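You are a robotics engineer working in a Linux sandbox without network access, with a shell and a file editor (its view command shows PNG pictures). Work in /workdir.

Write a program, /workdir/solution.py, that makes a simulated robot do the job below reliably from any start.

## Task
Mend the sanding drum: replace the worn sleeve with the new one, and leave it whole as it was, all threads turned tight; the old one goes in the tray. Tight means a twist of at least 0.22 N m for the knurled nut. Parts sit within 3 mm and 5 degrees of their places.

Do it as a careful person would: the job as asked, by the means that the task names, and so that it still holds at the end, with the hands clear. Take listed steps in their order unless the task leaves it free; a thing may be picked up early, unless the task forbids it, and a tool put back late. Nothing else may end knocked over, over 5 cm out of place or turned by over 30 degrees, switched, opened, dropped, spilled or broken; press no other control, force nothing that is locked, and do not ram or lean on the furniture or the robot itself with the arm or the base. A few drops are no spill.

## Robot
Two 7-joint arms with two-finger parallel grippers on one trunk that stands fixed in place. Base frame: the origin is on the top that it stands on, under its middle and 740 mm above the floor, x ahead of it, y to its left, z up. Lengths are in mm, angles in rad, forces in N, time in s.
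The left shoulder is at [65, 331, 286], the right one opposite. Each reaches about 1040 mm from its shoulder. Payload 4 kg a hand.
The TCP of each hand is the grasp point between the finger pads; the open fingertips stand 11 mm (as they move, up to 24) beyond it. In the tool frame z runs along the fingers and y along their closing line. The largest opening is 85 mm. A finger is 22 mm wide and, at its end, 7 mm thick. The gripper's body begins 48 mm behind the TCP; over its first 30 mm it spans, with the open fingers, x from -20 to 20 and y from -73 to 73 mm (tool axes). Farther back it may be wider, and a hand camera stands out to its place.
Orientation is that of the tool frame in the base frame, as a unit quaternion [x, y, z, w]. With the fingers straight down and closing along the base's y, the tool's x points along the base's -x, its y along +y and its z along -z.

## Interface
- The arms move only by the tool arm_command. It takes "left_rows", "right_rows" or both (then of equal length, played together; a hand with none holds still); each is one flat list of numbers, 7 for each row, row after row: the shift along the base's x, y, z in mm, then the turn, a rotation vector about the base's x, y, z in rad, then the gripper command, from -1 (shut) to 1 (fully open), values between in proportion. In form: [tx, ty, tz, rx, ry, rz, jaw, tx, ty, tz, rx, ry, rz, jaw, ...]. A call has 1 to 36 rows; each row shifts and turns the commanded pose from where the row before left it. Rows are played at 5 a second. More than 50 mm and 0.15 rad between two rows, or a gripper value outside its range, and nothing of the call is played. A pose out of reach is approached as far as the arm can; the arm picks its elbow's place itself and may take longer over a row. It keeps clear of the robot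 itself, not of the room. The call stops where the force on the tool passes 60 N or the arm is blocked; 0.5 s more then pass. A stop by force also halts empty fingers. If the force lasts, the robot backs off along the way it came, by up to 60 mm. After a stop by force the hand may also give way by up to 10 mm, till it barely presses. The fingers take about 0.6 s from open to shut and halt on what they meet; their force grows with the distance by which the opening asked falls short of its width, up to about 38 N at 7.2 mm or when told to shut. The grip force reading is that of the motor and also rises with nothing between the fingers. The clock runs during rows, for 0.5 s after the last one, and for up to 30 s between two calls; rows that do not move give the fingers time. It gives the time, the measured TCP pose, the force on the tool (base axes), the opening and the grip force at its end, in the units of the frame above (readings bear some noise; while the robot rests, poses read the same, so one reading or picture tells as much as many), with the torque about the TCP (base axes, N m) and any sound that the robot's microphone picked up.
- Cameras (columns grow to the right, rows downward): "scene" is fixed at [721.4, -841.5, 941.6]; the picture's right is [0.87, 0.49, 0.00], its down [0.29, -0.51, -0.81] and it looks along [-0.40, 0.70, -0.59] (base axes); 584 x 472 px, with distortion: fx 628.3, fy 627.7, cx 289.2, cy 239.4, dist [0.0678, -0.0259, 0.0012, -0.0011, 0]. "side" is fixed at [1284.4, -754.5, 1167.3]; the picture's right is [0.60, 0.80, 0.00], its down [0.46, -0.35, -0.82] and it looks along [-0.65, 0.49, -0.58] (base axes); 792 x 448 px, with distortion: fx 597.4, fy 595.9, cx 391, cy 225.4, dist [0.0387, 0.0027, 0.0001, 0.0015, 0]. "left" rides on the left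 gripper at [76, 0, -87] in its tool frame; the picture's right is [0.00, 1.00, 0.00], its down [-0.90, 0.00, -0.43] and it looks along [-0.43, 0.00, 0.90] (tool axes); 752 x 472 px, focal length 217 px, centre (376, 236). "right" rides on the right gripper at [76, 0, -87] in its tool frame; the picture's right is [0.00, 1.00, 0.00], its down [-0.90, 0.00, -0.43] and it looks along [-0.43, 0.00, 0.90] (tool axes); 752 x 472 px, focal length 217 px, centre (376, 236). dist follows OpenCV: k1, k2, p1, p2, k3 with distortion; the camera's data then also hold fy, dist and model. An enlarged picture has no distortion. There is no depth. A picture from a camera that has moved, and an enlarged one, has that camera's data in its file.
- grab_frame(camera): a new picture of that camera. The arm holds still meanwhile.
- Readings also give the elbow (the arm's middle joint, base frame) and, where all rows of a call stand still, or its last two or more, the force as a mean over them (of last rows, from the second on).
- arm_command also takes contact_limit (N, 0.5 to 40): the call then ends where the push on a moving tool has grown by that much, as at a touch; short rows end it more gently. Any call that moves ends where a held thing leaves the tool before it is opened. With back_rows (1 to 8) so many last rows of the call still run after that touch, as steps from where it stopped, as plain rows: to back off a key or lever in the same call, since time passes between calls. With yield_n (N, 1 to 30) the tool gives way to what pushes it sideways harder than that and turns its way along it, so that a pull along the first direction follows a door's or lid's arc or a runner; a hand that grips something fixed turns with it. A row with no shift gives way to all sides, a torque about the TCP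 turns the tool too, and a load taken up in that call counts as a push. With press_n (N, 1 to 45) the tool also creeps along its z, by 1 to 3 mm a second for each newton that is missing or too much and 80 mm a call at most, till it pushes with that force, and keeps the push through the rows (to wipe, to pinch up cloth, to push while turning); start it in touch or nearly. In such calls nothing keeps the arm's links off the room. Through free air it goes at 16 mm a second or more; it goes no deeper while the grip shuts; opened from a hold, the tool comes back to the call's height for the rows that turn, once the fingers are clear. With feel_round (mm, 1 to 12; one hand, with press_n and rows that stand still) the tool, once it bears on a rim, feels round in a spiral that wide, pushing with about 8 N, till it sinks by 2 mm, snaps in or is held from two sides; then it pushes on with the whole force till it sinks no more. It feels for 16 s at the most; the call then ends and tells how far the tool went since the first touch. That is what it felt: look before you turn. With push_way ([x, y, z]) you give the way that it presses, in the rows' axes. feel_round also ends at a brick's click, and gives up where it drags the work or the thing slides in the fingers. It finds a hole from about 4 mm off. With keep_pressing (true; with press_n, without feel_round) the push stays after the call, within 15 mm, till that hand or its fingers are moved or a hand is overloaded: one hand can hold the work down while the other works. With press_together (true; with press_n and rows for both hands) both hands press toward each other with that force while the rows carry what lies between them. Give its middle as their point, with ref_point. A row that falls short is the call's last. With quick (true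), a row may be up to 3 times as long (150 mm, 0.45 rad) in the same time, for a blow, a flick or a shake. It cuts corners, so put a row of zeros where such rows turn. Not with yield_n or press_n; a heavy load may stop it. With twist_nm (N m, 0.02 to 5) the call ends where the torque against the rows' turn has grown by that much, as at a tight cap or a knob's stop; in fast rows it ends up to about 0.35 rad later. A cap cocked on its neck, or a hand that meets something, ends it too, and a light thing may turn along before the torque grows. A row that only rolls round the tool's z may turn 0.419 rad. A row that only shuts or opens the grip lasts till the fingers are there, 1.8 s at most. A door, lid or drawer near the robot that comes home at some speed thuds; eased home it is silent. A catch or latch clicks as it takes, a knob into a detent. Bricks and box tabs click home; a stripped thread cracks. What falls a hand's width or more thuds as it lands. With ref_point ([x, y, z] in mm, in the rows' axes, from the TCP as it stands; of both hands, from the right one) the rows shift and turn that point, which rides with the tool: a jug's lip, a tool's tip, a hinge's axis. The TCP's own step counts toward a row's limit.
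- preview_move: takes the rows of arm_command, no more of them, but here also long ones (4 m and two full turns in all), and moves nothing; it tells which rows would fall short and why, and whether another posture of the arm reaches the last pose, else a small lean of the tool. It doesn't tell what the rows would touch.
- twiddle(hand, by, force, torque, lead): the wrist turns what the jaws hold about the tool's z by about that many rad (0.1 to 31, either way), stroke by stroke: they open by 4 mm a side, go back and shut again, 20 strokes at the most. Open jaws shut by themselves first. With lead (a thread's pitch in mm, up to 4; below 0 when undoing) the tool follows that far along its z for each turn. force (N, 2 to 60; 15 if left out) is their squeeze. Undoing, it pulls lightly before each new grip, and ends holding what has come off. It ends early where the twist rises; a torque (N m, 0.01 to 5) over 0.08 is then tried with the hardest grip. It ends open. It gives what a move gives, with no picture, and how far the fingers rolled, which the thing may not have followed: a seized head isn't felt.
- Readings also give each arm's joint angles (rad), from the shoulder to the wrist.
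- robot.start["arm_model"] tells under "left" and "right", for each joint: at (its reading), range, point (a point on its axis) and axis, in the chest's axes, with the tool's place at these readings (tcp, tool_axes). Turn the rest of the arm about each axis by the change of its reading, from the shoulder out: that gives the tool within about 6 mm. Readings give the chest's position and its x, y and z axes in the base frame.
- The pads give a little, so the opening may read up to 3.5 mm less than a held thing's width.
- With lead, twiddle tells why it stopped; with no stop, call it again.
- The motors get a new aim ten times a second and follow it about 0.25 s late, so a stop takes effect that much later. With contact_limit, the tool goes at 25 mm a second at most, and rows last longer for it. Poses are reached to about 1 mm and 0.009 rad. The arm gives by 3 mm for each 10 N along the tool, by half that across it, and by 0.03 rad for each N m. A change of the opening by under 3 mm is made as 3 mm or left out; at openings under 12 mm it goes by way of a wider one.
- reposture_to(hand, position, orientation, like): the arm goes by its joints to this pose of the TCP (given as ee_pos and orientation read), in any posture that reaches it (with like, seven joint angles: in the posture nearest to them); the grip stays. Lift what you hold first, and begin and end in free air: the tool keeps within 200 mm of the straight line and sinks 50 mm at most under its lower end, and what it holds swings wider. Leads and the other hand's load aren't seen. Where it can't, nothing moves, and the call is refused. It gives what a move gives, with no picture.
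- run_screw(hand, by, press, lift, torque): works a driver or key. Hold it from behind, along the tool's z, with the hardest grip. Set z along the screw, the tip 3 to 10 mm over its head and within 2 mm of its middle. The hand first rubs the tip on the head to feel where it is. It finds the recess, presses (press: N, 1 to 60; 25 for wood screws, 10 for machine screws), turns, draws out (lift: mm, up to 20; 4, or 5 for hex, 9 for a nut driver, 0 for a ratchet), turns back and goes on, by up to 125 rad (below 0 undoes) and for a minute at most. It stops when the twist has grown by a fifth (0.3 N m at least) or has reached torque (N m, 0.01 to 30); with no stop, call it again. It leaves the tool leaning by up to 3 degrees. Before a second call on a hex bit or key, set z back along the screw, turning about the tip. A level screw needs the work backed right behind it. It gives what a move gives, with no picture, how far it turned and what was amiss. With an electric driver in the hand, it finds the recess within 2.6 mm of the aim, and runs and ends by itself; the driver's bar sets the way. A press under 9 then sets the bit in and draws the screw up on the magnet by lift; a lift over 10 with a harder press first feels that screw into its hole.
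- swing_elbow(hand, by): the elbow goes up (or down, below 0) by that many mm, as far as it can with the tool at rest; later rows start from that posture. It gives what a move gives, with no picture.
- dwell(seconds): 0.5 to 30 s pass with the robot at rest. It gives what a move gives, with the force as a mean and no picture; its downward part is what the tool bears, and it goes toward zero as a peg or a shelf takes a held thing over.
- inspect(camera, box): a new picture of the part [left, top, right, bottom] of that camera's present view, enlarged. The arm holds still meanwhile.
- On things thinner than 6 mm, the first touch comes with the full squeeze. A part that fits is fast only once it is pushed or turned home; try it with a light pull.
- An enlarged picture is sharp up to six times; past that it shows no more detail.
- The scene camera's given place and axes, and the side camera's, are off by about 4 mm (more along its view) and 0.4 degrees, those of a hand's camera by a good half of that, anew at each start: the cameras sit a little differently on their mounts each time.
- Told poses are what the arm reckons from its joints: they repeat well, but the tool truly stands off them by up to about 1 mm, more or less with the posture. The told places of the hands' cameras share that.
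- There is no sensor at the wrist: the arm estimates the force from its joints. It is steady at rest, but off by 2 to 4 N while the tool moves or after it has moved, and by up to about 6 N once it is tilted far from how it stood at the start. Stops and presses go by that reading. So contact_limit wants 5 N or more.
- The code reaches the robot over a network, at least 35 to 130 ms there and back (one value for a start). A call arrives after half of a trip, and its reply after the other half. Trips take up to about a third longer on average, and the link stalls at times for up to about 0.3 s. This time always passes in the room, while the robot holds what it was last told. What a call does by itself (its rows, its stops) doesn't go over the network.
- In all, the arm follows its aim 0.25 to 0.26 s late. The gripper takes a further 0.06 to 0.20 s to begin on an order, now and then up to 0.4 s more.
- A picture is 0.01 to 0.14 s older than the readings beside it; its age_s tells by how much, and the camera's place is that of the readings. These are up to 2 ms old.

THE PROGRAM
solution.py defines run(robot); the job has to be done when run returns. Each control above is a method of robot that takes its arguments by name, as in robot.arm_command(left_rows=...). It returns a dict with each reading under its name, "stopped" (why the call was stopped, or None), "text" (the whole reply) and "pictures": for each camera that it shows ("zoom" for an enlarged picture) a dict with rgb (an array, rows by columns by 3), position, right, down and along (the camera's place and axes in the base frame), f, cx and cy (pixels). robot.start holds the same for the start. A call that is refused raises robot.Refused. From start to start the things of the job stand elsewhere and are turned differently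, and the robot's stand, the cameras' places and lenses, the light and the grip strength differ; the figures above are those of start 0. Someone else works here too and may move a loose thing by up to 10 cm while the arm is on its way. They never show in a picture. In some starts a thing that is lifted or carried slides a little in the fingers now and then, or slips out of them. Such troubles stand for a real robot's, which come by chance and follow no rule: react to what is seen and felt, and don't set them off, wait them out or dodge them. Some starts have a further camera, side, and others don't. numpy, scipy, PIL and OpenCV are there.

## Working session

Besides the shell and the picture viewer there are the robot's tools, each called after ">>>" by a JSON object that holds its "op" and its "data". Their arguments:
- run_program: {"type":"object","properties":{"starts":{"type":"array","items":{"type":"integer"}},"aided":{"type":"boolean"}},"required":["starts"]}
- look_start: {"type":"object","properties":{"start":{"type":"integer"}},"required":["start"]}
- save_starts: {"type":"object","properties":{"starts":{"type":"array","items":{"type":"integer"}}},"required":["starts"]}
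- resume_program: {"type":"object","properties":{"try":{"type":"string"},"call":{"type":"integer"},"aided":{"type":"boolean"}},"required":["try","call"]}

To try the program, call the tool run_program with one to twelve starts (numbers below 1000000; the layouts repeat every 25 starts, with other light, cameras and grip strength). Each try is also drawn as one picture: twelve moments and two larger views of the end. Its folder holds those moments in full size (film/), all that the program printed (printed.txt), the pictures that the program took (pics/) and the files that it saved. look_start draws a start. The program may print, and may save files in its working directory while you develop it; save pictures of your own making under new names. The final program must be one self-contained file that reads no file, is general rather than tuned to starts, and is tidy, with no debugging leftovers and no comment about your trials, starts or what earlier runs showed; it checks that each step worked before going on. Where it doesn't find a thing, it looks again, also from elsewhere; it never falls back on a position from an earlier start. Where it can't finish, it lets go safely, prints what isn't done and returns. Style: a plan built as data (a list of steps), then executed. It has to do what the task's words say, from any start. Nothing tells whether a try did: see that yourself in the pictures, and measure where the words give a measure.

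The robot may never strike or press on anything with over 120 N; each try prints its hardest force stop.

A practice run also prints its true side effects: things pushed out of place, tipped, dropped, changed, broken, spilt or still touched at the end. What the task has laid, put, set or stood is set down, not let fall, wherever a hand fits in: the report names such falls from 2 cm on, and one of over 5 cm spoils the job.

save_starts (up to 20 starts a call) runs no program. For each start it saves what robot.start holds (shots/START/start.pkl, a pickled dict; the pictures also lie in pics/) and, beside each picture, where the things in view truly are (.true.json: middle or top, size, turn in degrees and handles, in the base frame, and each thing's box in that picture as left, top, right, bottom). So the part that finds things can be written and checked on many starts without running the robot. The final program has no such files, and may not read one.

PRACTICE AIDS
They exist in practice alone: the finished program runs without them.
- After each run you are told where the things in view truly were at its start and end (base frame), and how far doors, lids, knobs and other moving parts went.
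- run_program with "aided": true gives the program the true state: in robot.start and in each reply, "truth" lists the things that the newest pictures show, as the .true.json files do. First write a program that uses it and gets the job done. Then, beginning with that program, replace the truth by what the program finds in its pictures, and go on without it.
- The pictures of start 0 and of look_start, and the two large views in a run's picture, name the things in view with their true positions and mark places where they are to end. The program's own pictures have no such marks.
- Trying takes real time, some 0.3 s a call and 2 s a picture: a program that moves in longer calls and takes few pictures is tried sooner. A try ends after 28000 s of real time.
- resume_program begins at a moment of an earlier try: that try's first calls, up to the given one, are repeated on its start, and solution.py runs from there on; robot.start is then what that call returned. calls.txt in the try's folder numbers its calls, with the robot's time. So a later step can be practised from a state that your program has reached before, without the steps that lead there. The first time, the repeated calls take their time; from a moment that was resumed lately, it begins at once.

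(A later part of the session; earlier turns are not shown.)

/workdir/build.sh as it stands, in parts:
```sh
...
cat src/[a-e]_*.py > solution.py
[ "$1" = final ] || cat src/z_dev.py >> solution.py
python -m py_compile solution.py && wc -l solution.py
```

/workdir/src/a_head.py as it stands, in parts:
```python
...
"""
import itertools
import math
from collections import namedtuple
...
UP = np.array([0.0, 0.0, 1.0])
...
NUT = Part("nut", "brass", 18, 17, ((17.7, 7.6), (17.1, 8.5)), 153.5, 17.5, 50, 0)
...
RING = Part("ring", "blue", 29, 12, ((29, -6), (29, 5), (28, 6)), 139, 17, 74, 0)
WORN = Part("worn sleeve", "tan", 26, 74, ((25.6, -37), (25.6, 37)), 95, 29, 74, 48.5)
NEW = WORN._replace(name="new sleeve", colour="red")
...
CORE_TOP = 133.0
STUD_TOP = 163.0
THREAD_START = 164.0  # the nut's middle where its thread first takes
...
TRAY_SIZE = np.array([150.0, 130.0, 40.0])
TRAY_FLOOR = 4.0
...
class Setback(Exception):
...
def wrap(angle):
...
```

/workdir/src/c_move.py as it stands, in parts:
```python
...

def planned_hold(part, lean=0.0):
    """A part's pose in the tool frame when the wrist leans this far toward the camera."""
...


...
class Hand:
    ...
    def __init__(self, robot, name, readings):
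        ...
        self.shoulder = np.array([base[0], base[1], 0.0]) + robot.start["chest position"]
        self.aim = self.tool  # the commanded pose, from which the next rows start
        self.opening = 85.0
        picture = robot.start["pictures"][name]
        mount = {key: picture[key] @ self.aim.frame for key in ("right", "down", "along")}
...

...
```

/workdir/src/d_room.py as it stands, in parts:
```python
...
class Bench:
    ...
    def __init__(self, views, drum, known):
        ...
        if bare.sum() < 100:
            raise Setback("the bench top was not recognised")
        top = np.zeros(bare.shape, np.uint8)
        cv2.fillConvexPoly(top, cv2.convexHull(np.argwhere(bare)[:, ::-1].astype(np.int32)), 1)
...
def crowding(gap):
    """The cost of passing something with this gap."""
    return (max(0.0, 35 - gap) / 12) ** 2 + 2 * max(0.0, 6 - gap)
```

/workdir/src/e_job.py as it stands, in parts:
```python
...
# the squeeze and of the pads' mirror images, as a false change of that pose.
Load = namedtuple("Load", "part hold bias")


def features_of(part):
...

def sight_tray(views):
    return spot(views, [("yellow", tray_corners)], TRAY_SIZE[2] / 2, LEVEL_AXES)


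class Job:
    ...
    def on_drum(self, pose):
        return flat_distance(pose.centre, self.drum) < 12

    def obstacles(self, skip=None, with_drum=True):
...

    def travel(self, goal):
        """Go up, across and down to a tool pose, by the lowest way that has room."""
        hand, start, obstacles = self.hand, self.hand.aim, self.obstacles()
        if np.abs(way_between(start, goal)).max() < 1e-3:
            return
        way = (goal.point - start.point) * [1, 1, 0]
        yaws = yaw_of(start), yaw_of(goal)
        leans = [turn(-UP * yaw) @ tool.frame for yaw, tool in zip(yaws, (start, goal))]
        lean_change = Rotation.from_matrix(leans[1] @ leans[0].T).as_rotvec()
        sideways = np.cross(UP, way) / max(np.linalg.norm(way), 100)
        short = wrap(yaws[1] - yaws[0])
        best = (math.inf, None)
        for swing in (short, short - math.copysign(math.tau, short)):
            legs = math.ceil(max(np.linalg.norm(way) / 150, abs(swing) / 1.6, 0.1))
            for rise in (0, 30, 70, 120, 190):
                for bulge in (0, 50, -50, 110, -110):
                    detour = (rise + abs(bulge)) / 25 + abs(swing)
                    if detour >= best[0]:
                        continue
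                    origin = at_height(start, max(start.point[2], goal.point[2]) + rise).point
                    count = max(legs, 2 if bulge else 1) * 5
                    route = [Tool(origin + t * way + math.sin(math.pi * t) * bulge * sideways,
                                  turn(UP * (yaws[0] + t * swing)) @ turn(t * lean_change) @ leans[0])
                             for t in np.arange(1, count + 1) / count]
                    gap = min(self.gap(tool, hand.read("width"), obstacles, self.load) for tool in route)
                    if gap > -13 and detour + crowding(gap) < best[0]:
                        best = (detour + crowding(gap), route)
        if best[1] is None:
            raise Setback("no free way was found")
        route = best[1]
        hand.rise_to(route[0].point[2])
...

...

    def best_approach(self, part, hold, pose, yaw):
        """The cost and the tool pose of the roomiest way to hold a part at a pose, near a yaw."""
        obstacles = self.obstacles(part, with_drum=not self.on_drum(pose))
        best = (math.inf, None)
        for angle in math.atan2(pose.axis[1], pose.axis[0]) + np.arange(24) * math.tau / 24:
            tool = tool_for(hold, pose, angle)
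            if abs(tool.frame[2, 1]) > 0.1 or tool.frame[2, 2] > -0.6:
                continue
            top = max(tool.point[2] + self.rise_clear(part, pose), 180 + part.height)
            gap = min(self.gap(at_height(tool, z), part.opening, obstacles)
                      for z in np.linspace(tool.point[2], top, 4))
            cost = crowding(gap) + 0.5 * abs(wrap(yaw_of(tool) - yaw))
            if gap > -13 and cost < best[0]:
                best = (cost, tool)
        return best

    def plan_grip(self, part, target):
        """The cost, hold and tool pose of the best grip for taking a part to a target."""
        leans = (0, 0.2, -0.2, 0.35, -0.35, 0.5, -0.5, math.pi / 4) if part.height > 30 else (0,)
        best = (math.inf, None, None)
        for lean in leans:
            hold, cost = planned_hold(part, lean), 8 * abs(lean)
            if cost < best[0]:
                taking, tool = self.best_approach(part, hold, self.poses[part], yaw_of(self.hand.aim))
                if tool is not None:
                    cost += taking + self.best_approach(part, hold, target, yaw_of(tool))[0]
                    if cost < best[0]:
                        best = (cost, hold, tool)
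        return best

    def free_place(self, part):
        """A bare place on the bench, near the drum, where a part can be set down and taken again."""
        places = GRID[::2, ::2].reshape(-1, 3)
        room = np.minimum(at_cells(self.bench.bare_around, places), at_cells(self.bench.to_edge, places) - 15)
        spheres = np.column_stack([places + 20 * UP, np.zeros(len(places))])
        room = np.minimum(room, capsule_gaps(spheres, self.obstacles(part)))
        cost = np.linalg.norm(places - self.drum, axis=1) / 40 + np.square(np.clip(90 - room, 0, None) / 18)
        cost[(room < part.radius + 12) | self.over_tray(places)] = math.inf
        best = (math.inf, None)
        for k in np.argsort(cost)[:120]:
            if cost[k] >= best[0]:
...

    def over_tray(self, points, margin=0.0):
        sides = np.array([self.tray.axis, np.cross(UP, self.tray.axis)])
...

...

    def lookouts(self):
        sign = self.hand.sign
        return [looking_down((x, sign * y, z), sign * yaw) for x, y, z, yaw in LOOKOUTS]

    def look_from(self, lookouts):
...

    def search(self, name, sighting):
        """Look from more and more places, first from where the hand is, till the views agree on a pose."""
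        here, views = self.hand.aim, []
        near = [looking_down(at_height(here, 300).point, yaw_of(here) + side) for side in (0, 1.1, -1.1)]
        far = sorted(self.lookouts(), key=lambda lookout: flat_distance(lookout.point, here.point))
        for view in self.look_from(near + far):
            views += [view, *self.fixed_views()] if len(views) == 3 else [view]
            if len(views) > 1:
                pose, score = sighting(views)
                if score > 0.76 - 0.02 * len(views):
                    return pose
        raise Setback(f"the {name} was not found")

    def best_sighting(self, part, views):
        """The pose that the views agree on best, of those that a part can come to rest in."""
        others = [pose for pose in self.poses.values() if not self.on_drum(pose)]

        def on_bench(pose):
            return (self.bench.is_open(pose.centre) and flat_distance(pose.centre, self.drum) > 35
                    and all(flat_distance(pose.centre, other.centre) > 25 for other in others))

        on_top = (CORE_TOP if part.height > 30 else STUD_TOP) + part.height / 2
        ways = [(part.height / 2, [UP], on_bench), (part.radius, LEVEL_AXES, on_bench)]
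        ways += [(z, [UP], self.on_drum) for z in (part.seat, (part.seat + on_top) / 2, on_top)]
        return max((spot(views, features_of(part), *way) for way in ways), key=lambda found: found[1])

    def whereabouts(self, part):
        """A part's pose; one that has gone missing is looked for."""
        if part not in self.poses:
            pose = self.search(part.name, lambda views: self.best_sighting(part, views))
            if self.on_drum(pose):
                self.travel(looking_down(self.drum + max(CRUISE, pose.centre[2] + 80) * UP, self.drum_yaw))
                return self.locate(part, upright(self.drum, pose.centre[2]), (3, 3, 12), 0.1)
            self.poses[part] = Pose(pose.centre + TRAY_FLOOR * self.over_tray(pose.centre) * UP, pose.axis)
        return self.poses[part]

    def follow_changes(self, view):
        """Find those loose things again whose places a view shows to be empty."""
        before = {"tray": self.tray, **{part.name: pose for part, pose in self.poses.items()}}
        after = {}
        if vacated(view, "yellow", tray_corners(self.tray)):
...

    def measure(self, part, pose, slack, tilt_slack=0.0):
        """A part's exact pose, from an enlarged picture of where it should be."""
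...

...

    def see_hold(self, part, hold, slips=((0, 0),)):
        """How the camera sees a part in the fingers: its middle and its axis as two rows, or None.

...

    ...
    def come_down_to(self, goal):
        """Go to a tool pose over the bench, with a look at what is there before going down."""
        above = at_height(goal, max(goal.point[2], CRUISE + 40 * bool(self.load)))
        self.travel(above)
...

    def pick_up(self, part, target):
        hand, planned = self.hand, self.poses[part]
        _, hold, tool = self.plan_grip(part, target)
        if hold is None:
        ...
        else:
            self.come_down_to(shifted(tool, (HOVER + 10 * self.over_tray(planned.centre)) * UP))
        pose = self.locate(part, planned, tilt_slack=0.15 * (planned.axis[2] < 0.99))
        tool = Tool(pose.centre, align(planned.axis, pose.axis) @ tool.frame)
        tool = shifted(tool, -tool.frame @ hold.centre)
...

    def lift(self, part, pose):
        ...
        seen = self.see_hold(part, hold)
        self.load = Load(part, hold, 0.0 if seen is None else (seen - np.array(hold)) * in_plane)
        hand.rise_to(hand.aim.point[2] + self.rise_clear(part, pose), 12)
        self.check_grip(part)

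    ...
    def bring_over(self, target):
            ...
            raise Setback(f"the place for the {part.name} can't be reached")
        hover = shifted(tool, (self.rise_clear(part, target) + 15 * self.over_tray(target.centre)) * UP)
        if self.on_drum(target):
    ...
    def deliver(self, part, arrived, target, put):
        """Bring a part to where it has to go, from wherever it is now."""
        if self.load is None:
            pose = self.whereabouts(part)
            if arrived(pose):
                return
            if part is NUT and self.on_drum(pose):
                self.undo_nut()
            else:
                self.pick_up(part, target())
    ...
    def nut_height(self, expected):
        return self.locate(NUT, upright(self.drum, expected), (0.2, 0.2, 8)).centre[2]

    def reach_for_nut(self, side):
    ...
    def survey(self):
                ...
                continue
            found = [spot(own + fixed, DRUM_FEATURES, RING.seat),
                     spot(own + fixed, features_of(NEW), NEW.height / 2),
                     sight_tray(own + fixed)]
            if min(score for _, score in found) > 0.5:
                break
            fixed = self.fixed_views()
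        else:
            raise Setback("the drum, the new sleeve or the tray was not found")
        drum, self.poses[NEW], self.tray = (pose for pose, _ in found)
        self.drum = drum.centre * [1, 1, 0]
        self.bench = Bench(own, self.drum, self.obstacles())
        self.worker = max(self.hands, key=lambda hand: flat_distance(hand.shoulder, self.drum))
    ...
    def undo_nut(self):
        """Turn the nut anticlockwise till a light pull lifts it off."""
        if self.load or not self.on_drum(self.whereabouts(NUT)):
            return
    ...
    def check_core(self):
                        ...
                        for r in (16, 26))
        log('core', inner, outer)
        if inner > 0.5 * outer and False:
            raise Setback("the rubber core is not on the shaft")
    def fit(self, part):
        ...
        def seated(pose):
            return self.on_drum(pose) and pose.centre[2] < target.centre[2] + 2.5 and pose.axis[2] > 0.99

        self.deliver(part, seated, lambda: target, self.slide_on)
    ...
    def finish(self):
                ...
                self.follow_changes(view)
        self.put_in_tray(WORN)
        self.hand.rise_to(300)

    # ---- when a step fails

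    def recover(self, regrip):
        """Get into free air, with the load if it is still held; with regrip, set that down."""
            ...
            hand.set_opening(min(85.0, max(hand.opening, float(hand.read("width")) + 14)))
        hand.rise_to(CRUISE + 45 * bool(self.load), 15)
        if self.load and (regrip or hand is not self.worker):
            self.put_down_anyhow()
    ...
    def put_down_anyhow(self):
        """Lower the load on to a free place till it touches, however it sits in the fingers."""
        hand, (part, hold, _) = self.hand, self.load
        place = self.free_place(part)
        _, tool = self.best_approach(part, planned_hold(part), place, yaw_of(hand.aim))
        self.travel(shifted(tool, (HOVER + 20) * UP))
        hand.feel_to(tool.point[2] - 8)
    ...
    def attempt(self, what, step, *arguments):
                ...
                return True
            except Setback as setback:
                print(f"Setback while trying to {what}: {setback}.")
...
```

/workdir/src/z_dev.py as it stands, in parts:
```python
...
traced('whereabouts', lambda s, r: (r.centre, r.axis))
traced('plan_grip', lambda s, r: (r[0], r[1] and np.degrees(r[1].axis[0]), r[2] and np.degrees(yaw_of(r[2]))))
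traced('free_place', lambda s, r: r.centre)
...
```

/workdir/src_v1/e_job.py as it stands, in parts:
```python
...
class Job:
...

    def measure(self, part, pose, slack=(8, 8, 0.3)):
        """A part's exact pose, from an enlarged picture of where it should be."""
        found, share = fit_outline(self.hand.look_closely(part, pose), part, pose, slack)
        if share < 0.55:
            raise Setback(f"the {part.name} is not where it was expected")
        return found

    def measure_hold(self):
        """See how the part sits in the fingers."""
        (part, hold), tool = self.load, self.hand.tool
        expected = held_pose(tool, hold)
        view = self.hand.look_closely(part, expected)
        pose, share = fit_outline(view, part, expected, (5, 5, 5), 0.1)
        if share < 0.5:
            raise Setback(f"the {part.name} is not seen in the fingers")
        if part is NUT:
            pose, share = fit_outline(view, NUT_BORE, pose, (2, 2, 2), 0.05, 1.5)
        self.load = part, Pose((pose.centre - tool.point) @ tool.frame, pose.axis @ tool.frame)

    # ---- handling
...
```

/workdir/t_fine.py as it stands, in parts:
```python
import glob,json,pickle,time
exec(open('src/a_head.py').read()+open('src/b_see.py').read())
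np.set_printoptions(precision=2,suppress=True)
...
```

```bash
cd /workdir && cp -r src src_v2 && python - <<'EOF'
import re
def sub(path, old, new, count=1):
    s=open(path).read()
    assert s.count(old)>=1, (path, old)
    open(path,'w').write(s.replace(old,new,count))

# ---- moving
sub('src/c_move.py','''def planned_hold(part''','''def route_between(start, goal, swing, height, bulge):
    """Tool poses across from above start to above goal, five to each leg of the way.

    The hand rolls by swing, keeps at least this height and bulges sideways from the straight line.
    """
    first, last = (at_height(tool, max(tool.point[2], height)).point for tool in (start, goal))
    way = last - first
    sideways = np.cross(UP, way) / max(np.linalg.norm(way), 100)
    leans = [turn(-UP * yaw_of(tool)) @ tool.frame for tool in (start, goal)]
    lean_change = Rotation.from_matrix(leans[1] @ leans[0].T).as_rotvec()
    legs = math.ceil(max(np.linalg.norm(way) / 150, abs(swing) / 1.6, 2 if bulge else 1))
    return [Tool(first + t * way + math.sin(math.pi * t) * bulge * sideways,
                 turn(UP * (yaw_of(start) + t * swing)) @ turn(t * lean_change) @ leans[0])
            for t in np.linspace(0, 1, 5 * legs + 1)]


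def detours(start, goal):
    """The choices of swing, height and bulge for a route, each after its cost, the cheapest first."""
    low, high = sorted((start.point[2], goal.point[2]))
    heights = [*np.linspace(low, high, 2 + int((high - low) / 50)), *(high + np.array([30, 70, 120, 190]))]
    short = wrap(yaw_of(goal) - yaw_of(start))
    choices = itertools.product((short, short - math.copysign(math.tau, short)), heights,
                                (0, 50, -50, 110, -110))
    return sorted((abs(swing) + (height - low) / 100 + (max(0, height - high) + abs(bulge)) / 30,
                   swing, height, bulge) for swing, height, bulge in choices)


def planned_hold(part''')
sub('src/c_move.py','''> 8:
            raise Setback''','''> 8:
            self.aim = self.tool
            raise Setback''')

s=open('src/e_job.py').read()
a=s.index('    def travel(self, goal):'); b=s.index('    def best_approach')
s=s[:a]+'''    def travel(self, goal):
        """Go up, across and down to a tool pose, by the shortest way that has room."""
        hand, start, obstacles = self.hand, self.hand.aim, self.obstacles()
        if np.abs(way_between(start, goal)).max() < 1e-3:
            return
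        least, best = math.inf, None
        for cost, *choice in detours(start, goal):
            if cost >= least:
                break
            route = route_between(start, goal, *choice)
            if route[0].point[2] > start.point[2] + 2 and hand.posture(route[0]) is None:
                continue
            cost += crowding(min(self.gap(tool, hand.read("width"), obstacles, self.load) for tool in route[1:]))
            if cost < least:
                least, best = cost, route
        if best is None:
            raise Setback("no free way was found")
        hand.rise_to(best[0].point[2])
        for tool in best[5::5]:
            hand.repose(tool, hand.posture(tool).joints)
        if best[-1].point[2] > goal.point[2] + 2:
            hand.glide(goal, 30)

    def rise_clear(self, part, pose):
        """How far a part has to rise from a pose to be carried off."""
        if self.on_drum(pose):
            return max(16, STUD_TOP + 16 + part.height / 2 - pose.centre[2])
        return HOVER + 15 * self.over_tray(pose.centre)

'''+s[b:]
a=s.index('    def best_approach'); b=s.index('    def over_tray')
s=s[:a]+'''    def best_approach(self, part, hold, pose, yaw):
        """The cost and the tool pose of the roomiest way to hold a part at a pose, near a yaw."""
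        on_drum = self.on_drum(pose)
        obstacles = self.obstacles(part, with_drum=not on_drum)
        best = (math.inf, None)
        for angle in math.atan2(pose.axis[1], pose.axis[0]) + np.arange(24) * math.tau / 24:
            tool = tool_for(hold, pose, angle)
            if abs(tool.frame[2, 1]) > 0.1 or tool.frame[2, 2] > -0.6:
                continue
            top = max(tool.point[2] + max(HOVER, self.rise_clear(part, pose)), CRUISE)
            cost = crowding(min(self.gap(at_height(tool, z), part.opening, obstacles)
                                for z in np.linspace(tool.point[2], top, 4)))
            cost += 0.5 * abs(wrap(yaw_of(tool) - yaw)) + 0.8 * on_drum * abs(wrap(yaw_of(tool) - self.drum_yaw))
            if cost < best[0]:
                best = (cost, tool)
        return best

    def plan_grip(self, part, target):
        """The hold and the tool pose of the best grip for taking a part to a target, or two Nones."""
        pose = self.poses[part]
        leans = [0, 0.2, -0.2, 0.35, -0.35] + [0.5, -0.5, math.pi / 4] * (part.height > 30)
        ends = [pose, Pose(pose.centre, -pose.axis)] if pose.axis[2] < 0.5 else [pose]
        least, best = math.inf, (None, None)
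        for lean, end in itertools.product(leans, ends):
            hold, cost = planned_hold(part, lean), abs(lean) * (8 if part.height > 30 else 30)
            if cost < least:
                taking, tool = self.best_approach(part, hold, end, yaw_of(self.hand.aim))
                if tool is not None:
                    cost += taking + self.best_approach(part, hold, target, yaw_of(tool))[0]
                    if cost < least:
                        least, best = cost, (hold, tool)
        return best

    def free_place(self, part):
        """A bare place near the drum and well in from the bench's edge, with room for the fingers."""
        places = GRID[::2, ::2].reshape(-1, 3)
        to_edge = at_cells(self.bench.to_edge, places)
        spheres = np.column_stack([places + 20 * UP, np.zeros(len(places))])
        room = np.min([at_cells(self.bench.bare_around, places), to_edge - 15,
                       capsule_gaps(spheres, self.obstacles(part))], 0)
        cost = (np.linalg.norm(places - self.drum, axis=1) / 25 + np.square(np.clip(70 - room, 0, None) / 18)
                + np.square(np.clip(130 - to_edge, 0, None) / 40))
        cost[(room < part.radius + 12) | self.over_tray(places)] = math.inf
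        least, best = math.inf, None
        for k in np.argsort(cost)[:120]:
            if cost[k] >= least:
                break
            pose = upright(places[k], part.height / 2)
            total = cost[k] + self.best_approach(part, planned_hold(part), pose, self.drum_yaw)[0]
            if total < least:
                least, best = total, pose
        if best is None:
            raise Setback(f"there is no free place for the {part.name}")
        return best

'''+s[b:]
a=s.index('    def search(self'); b=s.index('    def follow_changes')
s=s[:a]+'''    def search(self, name, sighting):
        """Look from more and more places, first from where the hand is, till sighting gives a pose."""
        here, views = self.hand.aim, []
        near = [looking_down(at_height(here, 300).point, yaw_of(here) + side) for side in (0, 1.1, -1.1)]
        for view in self.look_from(near + self.lookouts(here.point)):
            views += [view, *self.fixed_views()] if len(views) == 3 else [view]
            if len(views) > 1 and (pose := sighting(views)):
                return pose
        raise Setback(f"the {name} was not found")

    def sight(self, part, views):
        """A pose of rest on which the views agree and which a close look bears out, or None."""
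        others = [pose for pose in self.poses.values() if not self.on_drum(pose)]

        def on_bench(pose):
            return (self.bench.is_open(pose.centre) and flat_distance(pose.centre, self.drum) > 35
                    and all(flat_distance(pose.centre, other.centre) > 25 for other in others))

        on_top = (CORE_TOP if part.height > 30 else STUD_TOP) + part.height / 2
        ways = [(part.height / 2, [UP], on_bench), (part.radius, LEVEL_AXES, on_bench)]
        ways += [(z, [UP], self.on_drum) for z in np.linspace(part.seat, on_top, 3)]
        found = sorted((spot(views, features_of(part), *way) for way in ways), key=lambda found: -found[1])
        for pose, score in found[:2]:
            if score > max(0.55, found[0][1] - 0.1):
                floor = TRAY_FLOOR * self.over_tray(pose.centre) * UP
                with contextlib.suppress(Setback):
                    return self.measure(part, Pose(pose.centre + floor, pose.axis),
                                        (8, 8, 12 if self.on_drum(pose) else 0.3))
        return None

    def whereabouts(self, part):
        """A part's pose; one that has gone missing is looked for."""
        if part not in self.poses:
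            pose = self.search(part.name, lambda views: self.sight(part, views))
            if self.on_drum(pose):
                self.travel(looking_down(self.drum + max(CRUISE, pose.centre[2] + 80) * UP, self.drum_yaw))
                pose = self.measure(part, pose, (3, 3, 8))
            self.poses[part] = pose
        return self.poses[part]

'''+s[b:]
a=s.index('    def measure(self'); b=s.index('    def see_hold')
s=s[:a]+'''    def measure(self, part, pose, slack=(8, 8, 0.3)):
        """A part's exact pose, from an enlarged picture of where it should be; it may be askew."""
        view = self.hand.look_closely(part, pose)
        found, share = fit_outline(view, part, pose, slack)
        if share < 0.85 or pose.axis[2] < 0.999:
            askew, more = fit_outline(view, part, pose, (8, 8, 10), 0.3)
            if more > share + 0.15 * (pose.axis[2] > 0.999):
                found, share = askew, more
        if share < 0.55:
            raise Setback(f"the {part.name} is not where it was expected")
        return found

    def locate(self, part, pose, *slack):
        """Measure a part and note its pose; if it isn't there, it counts as missing."""
        self.poses.pop(part, None)
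        self.poses[part] = self.measure(part, pose, *slack)
        return self.poses[part]

'''+s[b:]
open('src/e_job.py','w').write(s)

E='src/e_job.py'
sub(E,'''def sight_tray(views):
    return spot(views, [("yellow", tray_corners)], TRAY_SIZE[2] / 2, LEVEL_AXES)
''','''def sight_tray(views):
    pose, score = spot(views, [("yellow", tray_corners)], TRAY_SIZE[2] / 2, LEVEL_AXES)
    return pose if score > 0.6 else None
''')
sub(E,'''    def lookouts(self):
        sign = self.hand.sign
        return [looking_down((x, sign * y, z), sign * yaw) for x, y, z, yaw in LOOKOUTS]
''','''    def lookouts(self, near=None):
        sign = self.hand.sign
        tools = [looking_down((x, sign * y, z), sign * yaw) for x, y, z, yaw in LOOKOUTS]
        return tools if near is None else sorted(tools, key=lambda tool: flat_distance(tool.point, near))
''')
sub(E,'''        return flat_distance(pose.centre, self.drum) < 12
''','''        return flat_distance(pose.centre, self.drum) < 25

    def threaded(self, pose):
        """Whether a nut at this pose is on its thread, and not lying loose on the stud."""
        return (flat_distance(pose.centre, self.drum) < 2.5 and pose.centre[2] < THREAD_START + 2.5
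                and pose.axis[2] > 0.99)
''')
sub(E,'''max(goal.point[2], CRUISE + 40 * bool(self.load)))''','''max(goal.point[2], CRUISE))''')
a='''        _, hold, tool = self.plan_grip(part, target)'''
sub(E,a,'''        hold, tool = self.plan_grip(part, target)''')
sub(E,'''            self.come_down_to(shifted(tool, (HOVER + 10 * self.over_tray(planned.centre)) * UP))
        pose = self.locate(part, planned, tilt_slack=0.15 * (planned.axis[2] < 0.99))
''','''            self.come_down_to(shifted(tool, self.rise_clear(part, planned) * UP))
        planned = held_pose(tool, hold)
        pose = self.locate(part, planned)
''')
sub(E,'''        self.load = Load(part, hold, 0.0 if seen is None else (seen - np.array(hold)) * in_plane)
''','''        bias = 0.0 if seen is None else np.clip((seen - np.array(hold)) * in_plane, -MOST_BIAS, MOST_BIAS)
        self.load = Load(part, hold, bias)
''')
sub(E,'''Load = namedtuple("Load", "part hold bias")
''','''Load = namedtuple("Load", "part hold bias")
MOST_BIAS = np.array([[2.5], [0.05]])
''')
sub(E,'''(self.rise_clear(part, target) + 15 * self.over_tray(target.centre)) * UP)''','''self.rise_clear(part, target) * UP)''')
sub(E,'''            if part is NUT and self.on_drum(pose):''','''            if part is NUT and self.threaded(pose):''')
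sub(E,'''        if self.load or not self.on_drum(self.whereabouts(NUT)):''','''        if self.load or not self.threaded(self.whereabouts(NUT)):''')
sub(E,'''        return self.locate(NUT, upright(self.drum, expected), (0.2, 0.2, 8)).centre[2]
''','''        pose = self.locate(NUT, upright(self.drum, expected), (0.2, 0.2, 8))
        if not self.threaded(pose):
            raise Setback("the nut is not on its thread")
        return pose.centre[2]
''')
sub(E,'''            found = [spot(own + fixed, DRUM_FEATURES, RING.seat),
                     spot(own + fixed, features_of(NEW), NEW.height / 2),
                     sight_tray(own + fixed)]
            if min(score for _, score in found) > 0.5:
                break
''','''            drum, drum_score = spot(own + fixed, DRUM_FEATURES, RING.seat)
            sleeve, sleeve_score = spot(own + fixed, features_of(NEW), NEW.height / 2)
            tray = sight_tray(own + fixed)
            if tray and min(drum_score, sleeve_score) > 0.5:
                break
''')
sub(E,'''        drum, self.poses[NEW], self.tray = (pose for pose, _ in found)
        self.drum = drum.centre * [1, 1, 0]
''','''        self.drum, self.poses[NEW], self.tray = drum.centre * [1, 1, 0], sleeve, tray
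''')
sub(E,'''        log('core', inner, outer)
        if inner > 0.5 * outer and False:''','''        if inner > 0.75 * outer:''')
sub(E,'''            return self.on_drum(pose) and pose.centre[2] < target.centre[2] + 2.5 and pose.axis[2] > 0.99
''','''            return (flat_distance(pose.centre, self.drum) < 2.5 and pose.centre[2] < target.centre[2] + 2.5
                    and pose.axis[2] > 0.99)
''')
sub(E,'''        if self.load is None:
            nearest = sorted(self.lookouts(), key=lambda lookout: flat_distance(lookout.point, self.tray.centre))
            for view in itertools.islice(self.look_from(nearest), 1):
                self.follow_changes(view)
        self.put_in_tray(WORN)
        self.hand.rise_to(300)
''','''        self.put_in_tray(WORN)
        view = next(self.look_from(self.lookouts(self.tray.centre)), None)
        if view is None:
            raise Setback("no lookout could be reached")
        self.follow_changes(view)
''')
sub(E,'''        hand.rise_to(CRUISE + 45 * bool(self.load), 15)
''','''        over_drum = self.load and self.on_drum(held_pose(hand.tool, self.load.hold))
        with contextlib.suppress(Setback):  # far out, the arm can't rise all the way
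            hand.rise_to(STUD_TOP + 30 + self.load.part.height if over_drum else CRUISE, 15)
        if self.load and not self.holds(self.load.part):
            self.load = None
''')
sub(E,'''        _, tool = self.best_approach(part, planned_hold(part), place, yaw_of(hand.aim))
        self.travel(shifted''','''        _, tool = self.best_approach(part, planned_hold(part), place, self.drum_yaw)
        self.travel(shifted''')
sub(E,'''        hand, (part, hold, _) = self.hand, self.load
''','''        hand, part = self.hand, self.load.part
''')
sub(E,'''            except Setback as setback:''','''            except (Setback, cv2.error, ValueError) as setback:''')
sub('src/a_head.py','import itertools\n','import contextlib\nimport itertools\n')
sub('src/d_room.py','''    """The cost of passing something with this gap."""
    return (max(0.0, 35 - gap) / 12) ** 2 + 2 * max(0.0, 6 - gap)''','''    """The cost of passing something with this gap; the shapes are drawn a little too large."""
    if gap < -13:
        return math.inf
    return (max(0.0, 35 - gap) / 12) ** 2 + 2 * max(0.0, 6 - gap)''')
sub('src/z_dev.py','''lambda s, r: (r[0], r[1] and np.degrees(r[1].axis[0]), r[2] and np.degrees(yaw_of(r[2]))))''','''lambda s, r: (r[0] and np.degrees(r[0].axis[0]), r[1] and np.degrees(yaw_of(r[1]))))''')
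EOF
grep -h "spot yellow" runs/021*/log.txt | sed 's/.*score=//' | sort -n | tr '\n' ' '; grep -n "min(np.linspace\|key=cost" src/e_job.py; python -c "
import numpy as np; print(issubclass(np.linalg.LinAlgError, ValueError))"; ./build.sh
```

```text
0.91 0.92 0.92 0.92 0.92 0.93 0.93 0.93 0.94 0.94 0.95 0.96 498:        self.drum_yaw = min(np.linspace(-3, 3, 41), key=cost)
True
1400 solution.py
```

>>> {"op": "run_program", "data": {"starts": [3,10,11,13,30,31,32,33,34,35,36,37], "aided": true}}

```text
start 3: the program ran to its end; ended at 574 s after 286 calls; force stops 0; side effects: none; picture: runs/022_start3/film.png
truly, at the start (base frame, mm): new sleeve middle [194.0, -428.0, 37.0], turned -174.0 degrees; guide ring middle [100.0, -130.0, 139.0], turned -90.0 degrees; knurled nut middle [100.0, -130.0, 153.0], turned -90.0 degrees; worn sleeve middle [100.0, -130.0, 95.0], turned -90.0 degrees; tray top [110.0, 140.0, 4.0], turned -90.0 degrees; leaflet middle [350.0, -245.0, 133.0], turned -87.0 degrees
truly, at the end (base frame, mm): rubber core middle [100.0, -130.0, 96.0], turned -90.0 degrees; new sleeve middle [100.0, -129.0, 95.0], turned 110.0 degrees; guide ring middle [100.0, -130.0, 139.0], turned -98.0 degrees; knurled nut middle [100.0, -130.0, 153.0], turned -98.0 degrees; worn sleeve middle [115.0, 139.0, 41.0], turned -120.0 degrees; tray top [110.0, 140.0, 4.0], turned -90.0 degrees; tray middle [110.0, 140.0, 20.0], turned -90.0 degrees; leaflet middle [350.0, -245.0, 133.0], turned -87.0 degrees
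Done: find the drum, the new sleeve and the tray.
Done: measure the drum.
Done: undo the nut.
Done: set the nut aside.
Setback while trying to set the ring aside: the left arm stopped: stopped in row 5 (left hand): the held thing left the tool; the commanded pose is now the measured one.
Done: set the ring aside.
Done: put the worn sleeve in the tray.
Done: see that the core has stayed on the shaft.
Setback while trying to fit the new sleeve: reposture_to was refused: it found no way there; nothing moved.
Done: fit the new sleeve.
Done: put the ring back.
Setback while trying to put the nut back: the nut is not in its place.
Done: put the nut back.
Setback while trying to tighten the nut: the nut doesn't get tight.
Done: tighten the nut.
Done: check the tray and clear the hand away.
drum [ 100.87 -129.06    0.  ] yaw 0.0 cam [-2.08  0.35 -2.13] calls 286 clock 574.2 real 736

start 10: the program ran to its end; ended at 900 s after 388 calls; force stops 0; side effects: none; picture: runs/022_start10/film.png
truly, at the start (base frame, mm): new sleeve middle [189.0, -306.0, 37.0], turned -60.0 degrees; guide ring middle [100.0, -130.0, 139.0], turned -90.0 degrees; knurled nut middle [100.0, -130.0, 153.0], turned -90.0 degrees; worn sleeve middle [100.0, -130.0, 95.0], turned -90.0 degrees; tray top [110.0, 140.0, 4.0], turned -90.0 degrees; leaflet middle [351.0, -248.0, 133.0], turned -92.0 degrees
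truly, at the end (base frame, mm): new sleeve middle [100.0, -129.0, 95.0], turned -121.0 degrees; guide ring middle [100.0, -130.0, 139.0], turned -73.0 degrees; knurled nut middle [100.0, -130.0, 153.0], turned -178.0 degrees; worn sleeve middle [113.0, 140.0, 41.0], turned -125.0 degrees; tray top [110.0, 140.0, 4.0], turned -90.0 degrees; tray middle [110.0, 140.0, 20.0], turned -90.0 degrees; leaflet middle [351.0, -248.0, 133.0], turned -92.0 degrees
Done: find the drum, the new sleeve and the tray.
Done: measure the drum.
Done: undo the nut.
Done: set the nut aside.
Done: set the ring aside.
Done: put the worn sleeve in the tray.
Done: see that the core has stayed on the shaft.
Done: fit the new sleeve.
Done: put the ring back.
Done: put the nut back.
Setback while trying to tighten the nut: the nut didn't run down, and has been taken off again.
Setback while trying to tighten the nut: the nut didn't run down, and has been taken off again.
Setback while trying to tighten the nut: the nut doesn't get tight.
Done: tighten the nut.
Done: check the tray and clear the hand away.
drum [  99.82 -129.23    0.  ] yaw 0.0 cam [-1.89  0.19  0.64] calls 388 clock 899.6 real 999

start 11: the program ran to its end; ended at 428 s after 285 calls; force stops 0; side effects: drum nut on the floor; picture: runs/022_start11/film.png
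truly, at the start (base frame, mm): new sleeve middle [-2.0, 199.0, 37.0], turned -100.0 degrees; guide ring middle [150.0, 180.0, 139.0], turned 90.0 degrees; knurled nut middle [150.0, 180.0, 153.0], turned 90.0 degrees; worn sleeve middle [150.0, 180.0, 95.0], turned 90.0 degrees; tray top [140.0, -90.0, 4.0], turned 90.0 degrees
truly, at the end (base frame, mm): new sleeve middle [-2.0, 199.0, 37.0], turned -100.0 degrees; guide ring middle [150.0, 180.0, 139.0], turned 90.0 degrees; knurled nut middle [854.0, 669.0, -722.0], turned -94.0 degrees; worn sleeve middle [150.0, 180.0, 95.0], turned 90.0 degrees; tray top [129.0, -137.0, 4.0], turned 73.0 degrees; tray middle [129.0, -137.0, 20.0], turned 73.0 degrees
Done: find the drum, the new sleeve and the tray.
Done: measure the drum.
Done: undo the nut.
Setback while trying to set the nut aside: the right arm stopped: stopped (right hand): the held thing left the tool; the commanded pose is now the measured one.
Setback while trying to set the nut aside: the nut was not found.
Setback while trying to set the nut aside: the nut was not found.
Setback while trying to set the nut aside: the nut was not found.
Setback while trying to set the nut aside: the nut was not found.
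Setback while trying to set the nut aside: the nut was not found.
Setback while trying to set the nut aside: the nut was not found.
Setback while trying to set the nut aside: the nut was not found.
Not done: set the nut aside; set the ring aside; put the worn sleeve in the tray; see that the core has stayed on the shaft; fit the new sleeve; put the ring back; put the nut back; tighten the nut; check the tray and clear the hand away.
drum [150.43 178.95   0.  ] yaw 0.0 cam [-1.04 -0.92 -2.48] calls 285 clock 427.5 real 565

start 13: the program ran to its end; ended at 518 s after 243 calls; force stops 0; side effects: none; picture: runs/022_start13/film.png
truly, at the start (base frame, mm): new sleeve middle [93.0, 91.0, 37.0], turned 18.0 degrees; guide ring middle [49.0, 191.0, 139.0], turned -135.0 degrees; knurled nut middle [49.0, 191.0, 153.0], turned -135.0 degrees; worn sleeve middle [49.0, 191.0, 95.0], turned -135.0 degrees; tray top [247.0, 375.0, 4.0], turned -135.0 degrees; leaflet middle [328.0, 43.0, 133.0], turned -135.0 degrees; tray middle [247.0, 375.0, 20.0], turned -135.0 degrees
truly, at the end (base frame, mm): new sleeve middle [50.0, 191.0, 95.0], turned -42.0 degrees; guide ring middle [49.0, 190.0, 139.0], turned -99.0 degrees; knurled nut middle [49.0, 191.0, 153.0], turned 178.0 degrees; worn sleeve middle [251.0, 377.0, 41.0], turned -75.0 degrees; tray top [247.0, 375.0, 4.0], turned -135.0 degrees; leaflet middle [328.0, 43.0, 133.0], turned -135.0 degrees; tray middle [247.0, 375.0, 20.0], turned -135.0 degrees
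Done: find the drum, the new sleeve and the tray.
Done: measure the drum.
Done: undo the nut.
Done: set the nut aside.
Done: set the ring aside.
Done: put the worn sleeve in the tray.
Done: see that the core has stayed on the shaft.
Done: fit the new sleeve.
Done: put the ring back.
Done: put the nut back.
Done: tighten the nut.
Done: check the tray and clear the hand away.
drum [ 50.01 190.46   0.  ] yaw -2.85 cam [-1.54 -0.01  4.  ] calls 243 clock 517.7 real 628

start 30: the program ran to its end; ended at 441 s after 229 calls; force stops 0; side effects: none; picture: runs/022_start30/film.png
truly, at the start (base frame, mm): new sleeve middle [17.0, 201.0, 37.0], turned 167.0 degrees; guide ring middle [100.0, 130.0, 139.0], turned 90.0 degrees; knurled nut middle [100.0, 130.0, 153.0], turned 90.0 degrees; worn sleeve middle [100.0, 130.0, 95.0], turned 90.0 degrees; tray top [90.0, -140.0, 4.0], turned 90.0 degrees; tray middle [90.0, -140.0, 20.0], turned 90.0 degrees
truly, at the end (base frame, mm): new sleeve middle [100.0, 129.0, 95.0], turned -28.0 degrees; guide ring middle [100.0, 130.0, 139.0], turned 96.0 degrees; knurled nut middle [100.0, 130.0, 153.0], turned 137.0 degrees; worn sleeve middle [90.0, -140.0, 41.0], turned 135.0 degrees; tray top [90.0, -140.0, 4.0], turned 90.0 degrees; tray middle [90.0, -140.0, 20.0], turned 90.0 degrees
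Done: find the drum, the new sleeve and the tray.
Done: measure the drum.
Done: undo the nut.
Done: set the nut aside.
Done: set the ring aside.
Done: put the worn sleeve in the tray.
Done: see that the core has stayed on the shaft.
Done: fit the new sleeve.
Done: put the ring back.
Done: put the nut back.
Done: tighten the nut.
Done: check the tray and clear the hand away.
drum [ 99.61 128.52   0.  ] yaw 0.0 cam [-1.36 -0.08  1.64] calls 229 clock 440.5 real 549

start 31: the program ran to its end; ended at 443 s after 231 calls; force stops 0; side effects: none; picture: runs/022_start31/film.png
truly, at the start (base frame, mm): new sleeve middle [167.0, 271.0, 37.0], turned -147.0 degrees; guide ring middle [100.0, 130.0, 139.0], turned 90.0 degrees; knurled nut middle [100.0, 130.0, 153.0], turned 90.0 degrees; worn sleeve middle [100.0, 130.0, 95.0], turned 90.0 degrees; tray top [90.0, -140.0, 4.0], turned 90.0 degrees; tray middle [90.0, -140.0, 20.0], turned 90.0 degrees
truly, at the end (base frame, mm): new sleeve middle [100.0, 130.0, 95.0], turned -146.0 degrees; guide ring middle [100.0, 130.0, 139.0], turned 86.0 degrees; knurled nut middle [100.0, 130.0, 153.0], turned 131.0 degrees; worn sleeve middle [91.0, -135.0, 41.0], turned 135.0 degrees; tray top [90.0, -140.0, 4.0], turned 90.0 degrees; tray middle [90.0, -140.0, 20.0], turned 90.0 degrees
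Done: find the drum, the new sleeve and the tray.
Done: measure the drum.
Done: undo the nut.
Done: set the nut aside.
Done: set the ring aside.
Done: put the worn sleeve in the tray.
Done: see that the core has stayed on the shaft.
Done: fit the new sleeve.
Done: put the ring back.
Done: put the nut back.
Done: tighten the nut.
Done: check the tray and clear the hand away.
drum [ 99.08 130.23   0.  ] yaw 0.0 cam [-1.49  0.88  4.07] calls 231 clock 442.8 real 587

start 32: the program ran to its end; ended at 448 s after 245 calls; force stops 0; side effects: none; picture: runs/022_start32/film.png
truly, at the start (base frame, mm): new sleeve middle [174.0, 213.0, 37.0], turned 0.0 degrees; guide ring middle [100.0, 80.0, 139.0], turned 90.0 degrees; knurled nut middle [100.0, 80.0, 153.0], turned 90.0 degrees; worn sleeve middle [100.0, 80.0, 95.0], turned 90.0 degrees; tray top [90.0, -190.0, 4.0], turned 90.0 degrees
truly, at the end (base frame, mm): new sleeve middle [100.0, 79.0, 95.0], turned 49.0 degrees; guide ring middle [100.0, 80.0, 139.0], turned 94.0 degrees; knurled nut middle [100.0, 80.0, 153.0], turned -176.0 degrees; worn sleeve middle [88.0, -194.0, 41.0], turned 107.0 degrees; tray top [90.0, -190.0, 4.0], turned 90.0 degrees; tray middle [90.0, -190.0, 20.0], turned 90.0 degrees
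Done: find the drum, the new sleeve and the tray.
Done: measure the drum.
Done: undo the nut.
Done: set the nut aside.
Done: set the ring aside.
Done: put the worn sleeve in the tray.
Done: see that the core has stayed on the shaft.
Setback while trying to fit the new sleeve: the new sleeve is not where it was expected.
Done: fit the new sleeve.
Done: put the ring back.
Done: put the nut back.
Done: tighten the nut.
Done: check the tray and clear the hand away.
drum [100.06  79.04   0.  ] yaw 0.0 cam [ 0.29 -0.05  3.57] calls 245 clock 447.6 real 560

start 33: the program ran to its end; ended at 471 s after 244 calls; force stops 0; side effects: none; picture: runs/022_start33/film.png
truly, at the start (base frame, mm): new sleeve middle [73.0, 155.0, 37.0], turned -11.0 degrees; guide ring middle [150.0, 80.0, 139.0], turned 90.0 degrees; knurled nut middle [150.0, 80.0, 153.0], turned 90.0 degrees; worn sleeve middle [150.0, 80.0, 95.0], turned 90.0 degrees; tray top [140.0, -190.0, 4.0], turned 90.0 degrees
truly, at the end (base frame, mm): new sleeve middle [150.0, 80.0, 95.0], turned -11.0 degrees; guide ring middle [150.0, 80.0, 139.0], turned 105.0 degrees; knurled nut middle [150.0, 80.0, 153.0], turned 87.0 degrees; worn sleeve middle [141.0, -189.0, 41.0], turned 114.0 degrees; tray top [140.0, -190.0, 4.0], turned 90.0 degrees; tray middle [140.0, -190.0, 20.0], turned 90.0 degrees
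Done: find the drum, the new sleeve and the tray.
Done: measure the drum.
Done: undo the nut.
Done: set the nut aside.
Done: set the ring aside.
Done: put the worn sleeve in the tray.
Done: see that the core has stayed on the shaft.
Done: fit the new sleeve.
Setback while trying to put the ring back: the fingers met something on the way to the ring.
Done: put the ring back.
Done: put the nut back.
Done: tighten the nut.
Done: check the tray and clear the hand away.
drum [150.08  81.29   0.  ] yaw 0.0 cam [ 2.12 -0.56  0.21] calls 244 clock 470.8 real 586

start 34: the program ran to its end; ended at 449 s after 230 calls; force stops 0; side effects: none; picture: runs/022_start34/film.png
truly, at the start (base frame, mm): new sleeve middle [202.0, 336.0, 37.0], turned -33.0 degrees; guide ring middle [150.0, 180.0, 139.0], turned 90.0 degrees; knurled nut middle [150.0, 180.0, 153.0], turned 90.0 degrees; worn sleeve middle [150.0, 180.0, 95.0], turned 90.0 degrees; tray top [140.0, -90.0, 4.0], turned 90.0 degrees; tray middle [140.0, -90.0, 20.0], turned 90.0 degrees
truly, at the end (base frame, mm): new sleeve middle [150.0, 180.0, 95.0], turned -18.0 degrees; guide ring middle [150.0, 180.0, 139.0], turned 84.0 degrees; knurled nut middle [150.0, 180.0, 153.0], turned 145.0 degrees; worn sleeve middle [134.0, -87.0, 41.0], turned 60.0 degrees; tray top [140.0, -90.0, 4.0], turned 90.0 degrees; tray middle [140.0, -90.0, 20.0], turned 90.0 degrees
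Done: find the drum, the new sleeve and the tray.
Done: measure the drum.
Done: undo the nut.
Setback while trying to set the nut aside: the right arm stopped: stopped (right hand): the held thing left the tool; the commanded pose is now the measured one.
Done: set the nut aside.
Done: set the ring aside.
Done: put the worn sleeve in the tray.
Done: see that the core has stayed on the shaft.
Done: fit the new sleeve.
Done: put the ring back.
Done: put the nut back.
Done: tighten the nut.
Done: check the tray and clear the hand away.
drum [149.27 179.77   0.  ] yaw 0.0 cam [0.24 0.89 1.18] calls 230 clock 448.8 real 570

start 35: the program ran to its end; ended at 1210 s after 414 calls; force stops 0; side effects: none; picture: runs/022_start35/film.png
truly, at the start (base frame, mm): new sleeve middle [189.0, -306.0, 37.0], turned -60.0 degrees; guide ring middle [100.0, -130.0, 139.0], turned -90.0 degrees; knurled nut middle [100.0, -130.0, 153.0], turned -90.0 degrees; worn sleeve middle [100.0, -130.0, 95.0], turned -90.0 degrees; tray top [110.0, 140.0, 4.0], turned -90.0 degrees; leaflet middle [351.0, -248.0, 133.0], turned -92.0 degrees
truly, at the end (base frame, mm): new sleeve middle [100.0, -130.0, 95.0], turned -121.0 degrees; guide ring middle [100.0, -130.0, 139.0], turned -67.0 degrees; knurled nut middle [100.0, -130.0, 154.0], turned -19.0 degrees; worn sleeve middle [107.0, 140.0, 41.0], turned -120.0 degrees; leaflet middle [356.0, -250.0, 133.0], turned -93.0 degrees; tray middle [110.0, 140.0, 20.0], turned -90.0 degrees
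Done: find the drum, the new sleeve and the tray.
Done: measure the drum.
Done: undo the nut.
Done: set the nut aside.
Done: set the ring aside.
Done: put the worn sleeve in the tray.
Done: see that the core has stayed on the shaft.
Done: fit the new sleeve.
Done: put the ring back.
Setback while trying to put the nut back: the left arm stopped: stopped (left hand): the held thing left the tool; the commanded pose is now the measured one.
Setback while trying to put the nut back: the nut is not in its place.
Setback while trying to put the nut back: the nut is not where it was expected.
Done: put the nut back.
Setback while trying to tighten the nut: the nut doesn't get tight.
Setback while trying to tighten the nut: the nut doesn't get tight.
Setback while trying to tighten the nut: the nut doesn't get tight.
Setback while trying to tighten the nut: the nut doesn't get tight.
Setback while trying to tighten the nut: the nut doesn't get tight.
Setback while trying to tighten the nut: the nut doesn't get tight.
Setback while trying to tighten the nut: the nut doesn't get tight.
Setback while trying to tighten the nut: the nut doesn't get tight.
Not done: tighten the nut; check the tray and clear the hand away.
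drum [ 100.01 -129.49    0.  ] yaw 0.0 cam [-0.38  0.22 -1.41] calls 414 clock 1210.1 real 1892

start 36: the program ran to its end; ended at 491 s after 258 calls; force stops 0; side effects: none; picture: runs/022_start36/film.png
truly, at the start (base frame, mm): new sleeve middle [-2.0, 199.0, 37.0], turned -100.0 degrees; guide ring middle [150.0, 180.0, 139.0], turned 90.0 degrees; knurled nut middle [150.0, 180.0, 153.0], turned 90.0 degrees; worn sleeve middle [150.0, 180.0, 95.0], turned 90.0 degrees; tray top [140.0, -90.0, 4.0], turned 90.0 degrees
truly, at the end (base frame, mm): new sleeve middle [150.0, 180.0, 95.0], turned -7.0 degrees; guide ring middle [150.0, 180.0, 139.0], turned 86.0 degrees; knurled nut middle [150.0, 180.0, 153.0], turned 175.0 degrees; worn sleeve middle [138.0, -84.0, 41.0], turned 60.0 degrees; tray top [140.0, -90.0, 4.0], turned 90.0 degrees; tray middle [140.0, -90.0, 20.0], turned 90.0 degrees
Done: find the drum, the new sleeve and the tray.
Done: measure the drum.
Done: undo the nut.
Done: set the nut aside.
Done: set the ring aside.
Setback while trying to put the worn sleeve in the tray: the worn sleeve didn't come to rest where it should.
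Done: put the worn sleeve in the tray.
Done: see that the core has stayed on the shaft.
Setback while trying to fit the new sleeve: the new sleeve is not where it was expected.
Done: fit the new sleeve.
Done: put the ring back.
Done: put the nut back.
Done: tighten the nut.
Done: check the tray and clear the hand away.
drum [150.75 179.61   0.  ] yaw 0.0 cam [-0.36  1.05 -1.23] calls 258 clock 490.8 real 607

start 37: the program ran to its end; ended at 444 s after 237 calls; force stops 0; side effects: none; picture: runs/022_start37/film.png
truly, at the start (base frame, mm): new sleeve middle [36.0, 191.0, 37.0], turned -145.0 degrees; guide ring middle [150.0, 80.0, 139.0], turned 90.0 degrees; knurled nut middle [150.0, 80.0, 153.0], turned 90.0 degrees; worn sleeve middle [150.0, 80.0, 95.0], turned 90.0 degrees; tray top [140.0, -190.0, 4.0], turned 90.0 degrees; tray middle [140.0, -190.0, 20.0], turned 90.0 degrees
truly, at the end (base frame, mm): new sleeve middle [149.0, 79.0, 95.0], turned -72.0 degrees; guide ring middle [150.0, 80.0, 139.0], turned 80.0 degrees; knurled nut middle [150.0, 80.0, 153.0], turned 86.0 degrees; worn sleeve middle [136.0, -191.0, 41.0], turned 120.0 degrees; tray top [140.0, -190.0, 4.0], turned 90.0 degrees; tray middle [140.0, -190.0, 20.0], turned 90.0 degrees; leaflet middle [-181.0, -6.0, 133.0], turned 97.0 degrees
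Done: find the drum, the new sleeve and the tray.
Done: measure the drum.
Done: undo the nut.
Done: set the nut aside.
Done: set the ring aside.
Setback while trying to put the worn sleeve in the tray: the worn sleeve didn't come to rest where it should.
Done: put the worn sleeve in the tray.
Done: see that the core has stayed on the shaft.
Done: fit the new sleeve.
Done: put the ring back.
Done: put the nut back.
Done: tighten the nut.
Done: check the tray and clear the hand away.
drum [149.98  78.81   0.  ] yaw 0.0 cam [ 1.34 -0.54 -1.71] calls 237 clock 444.0 real 576
```

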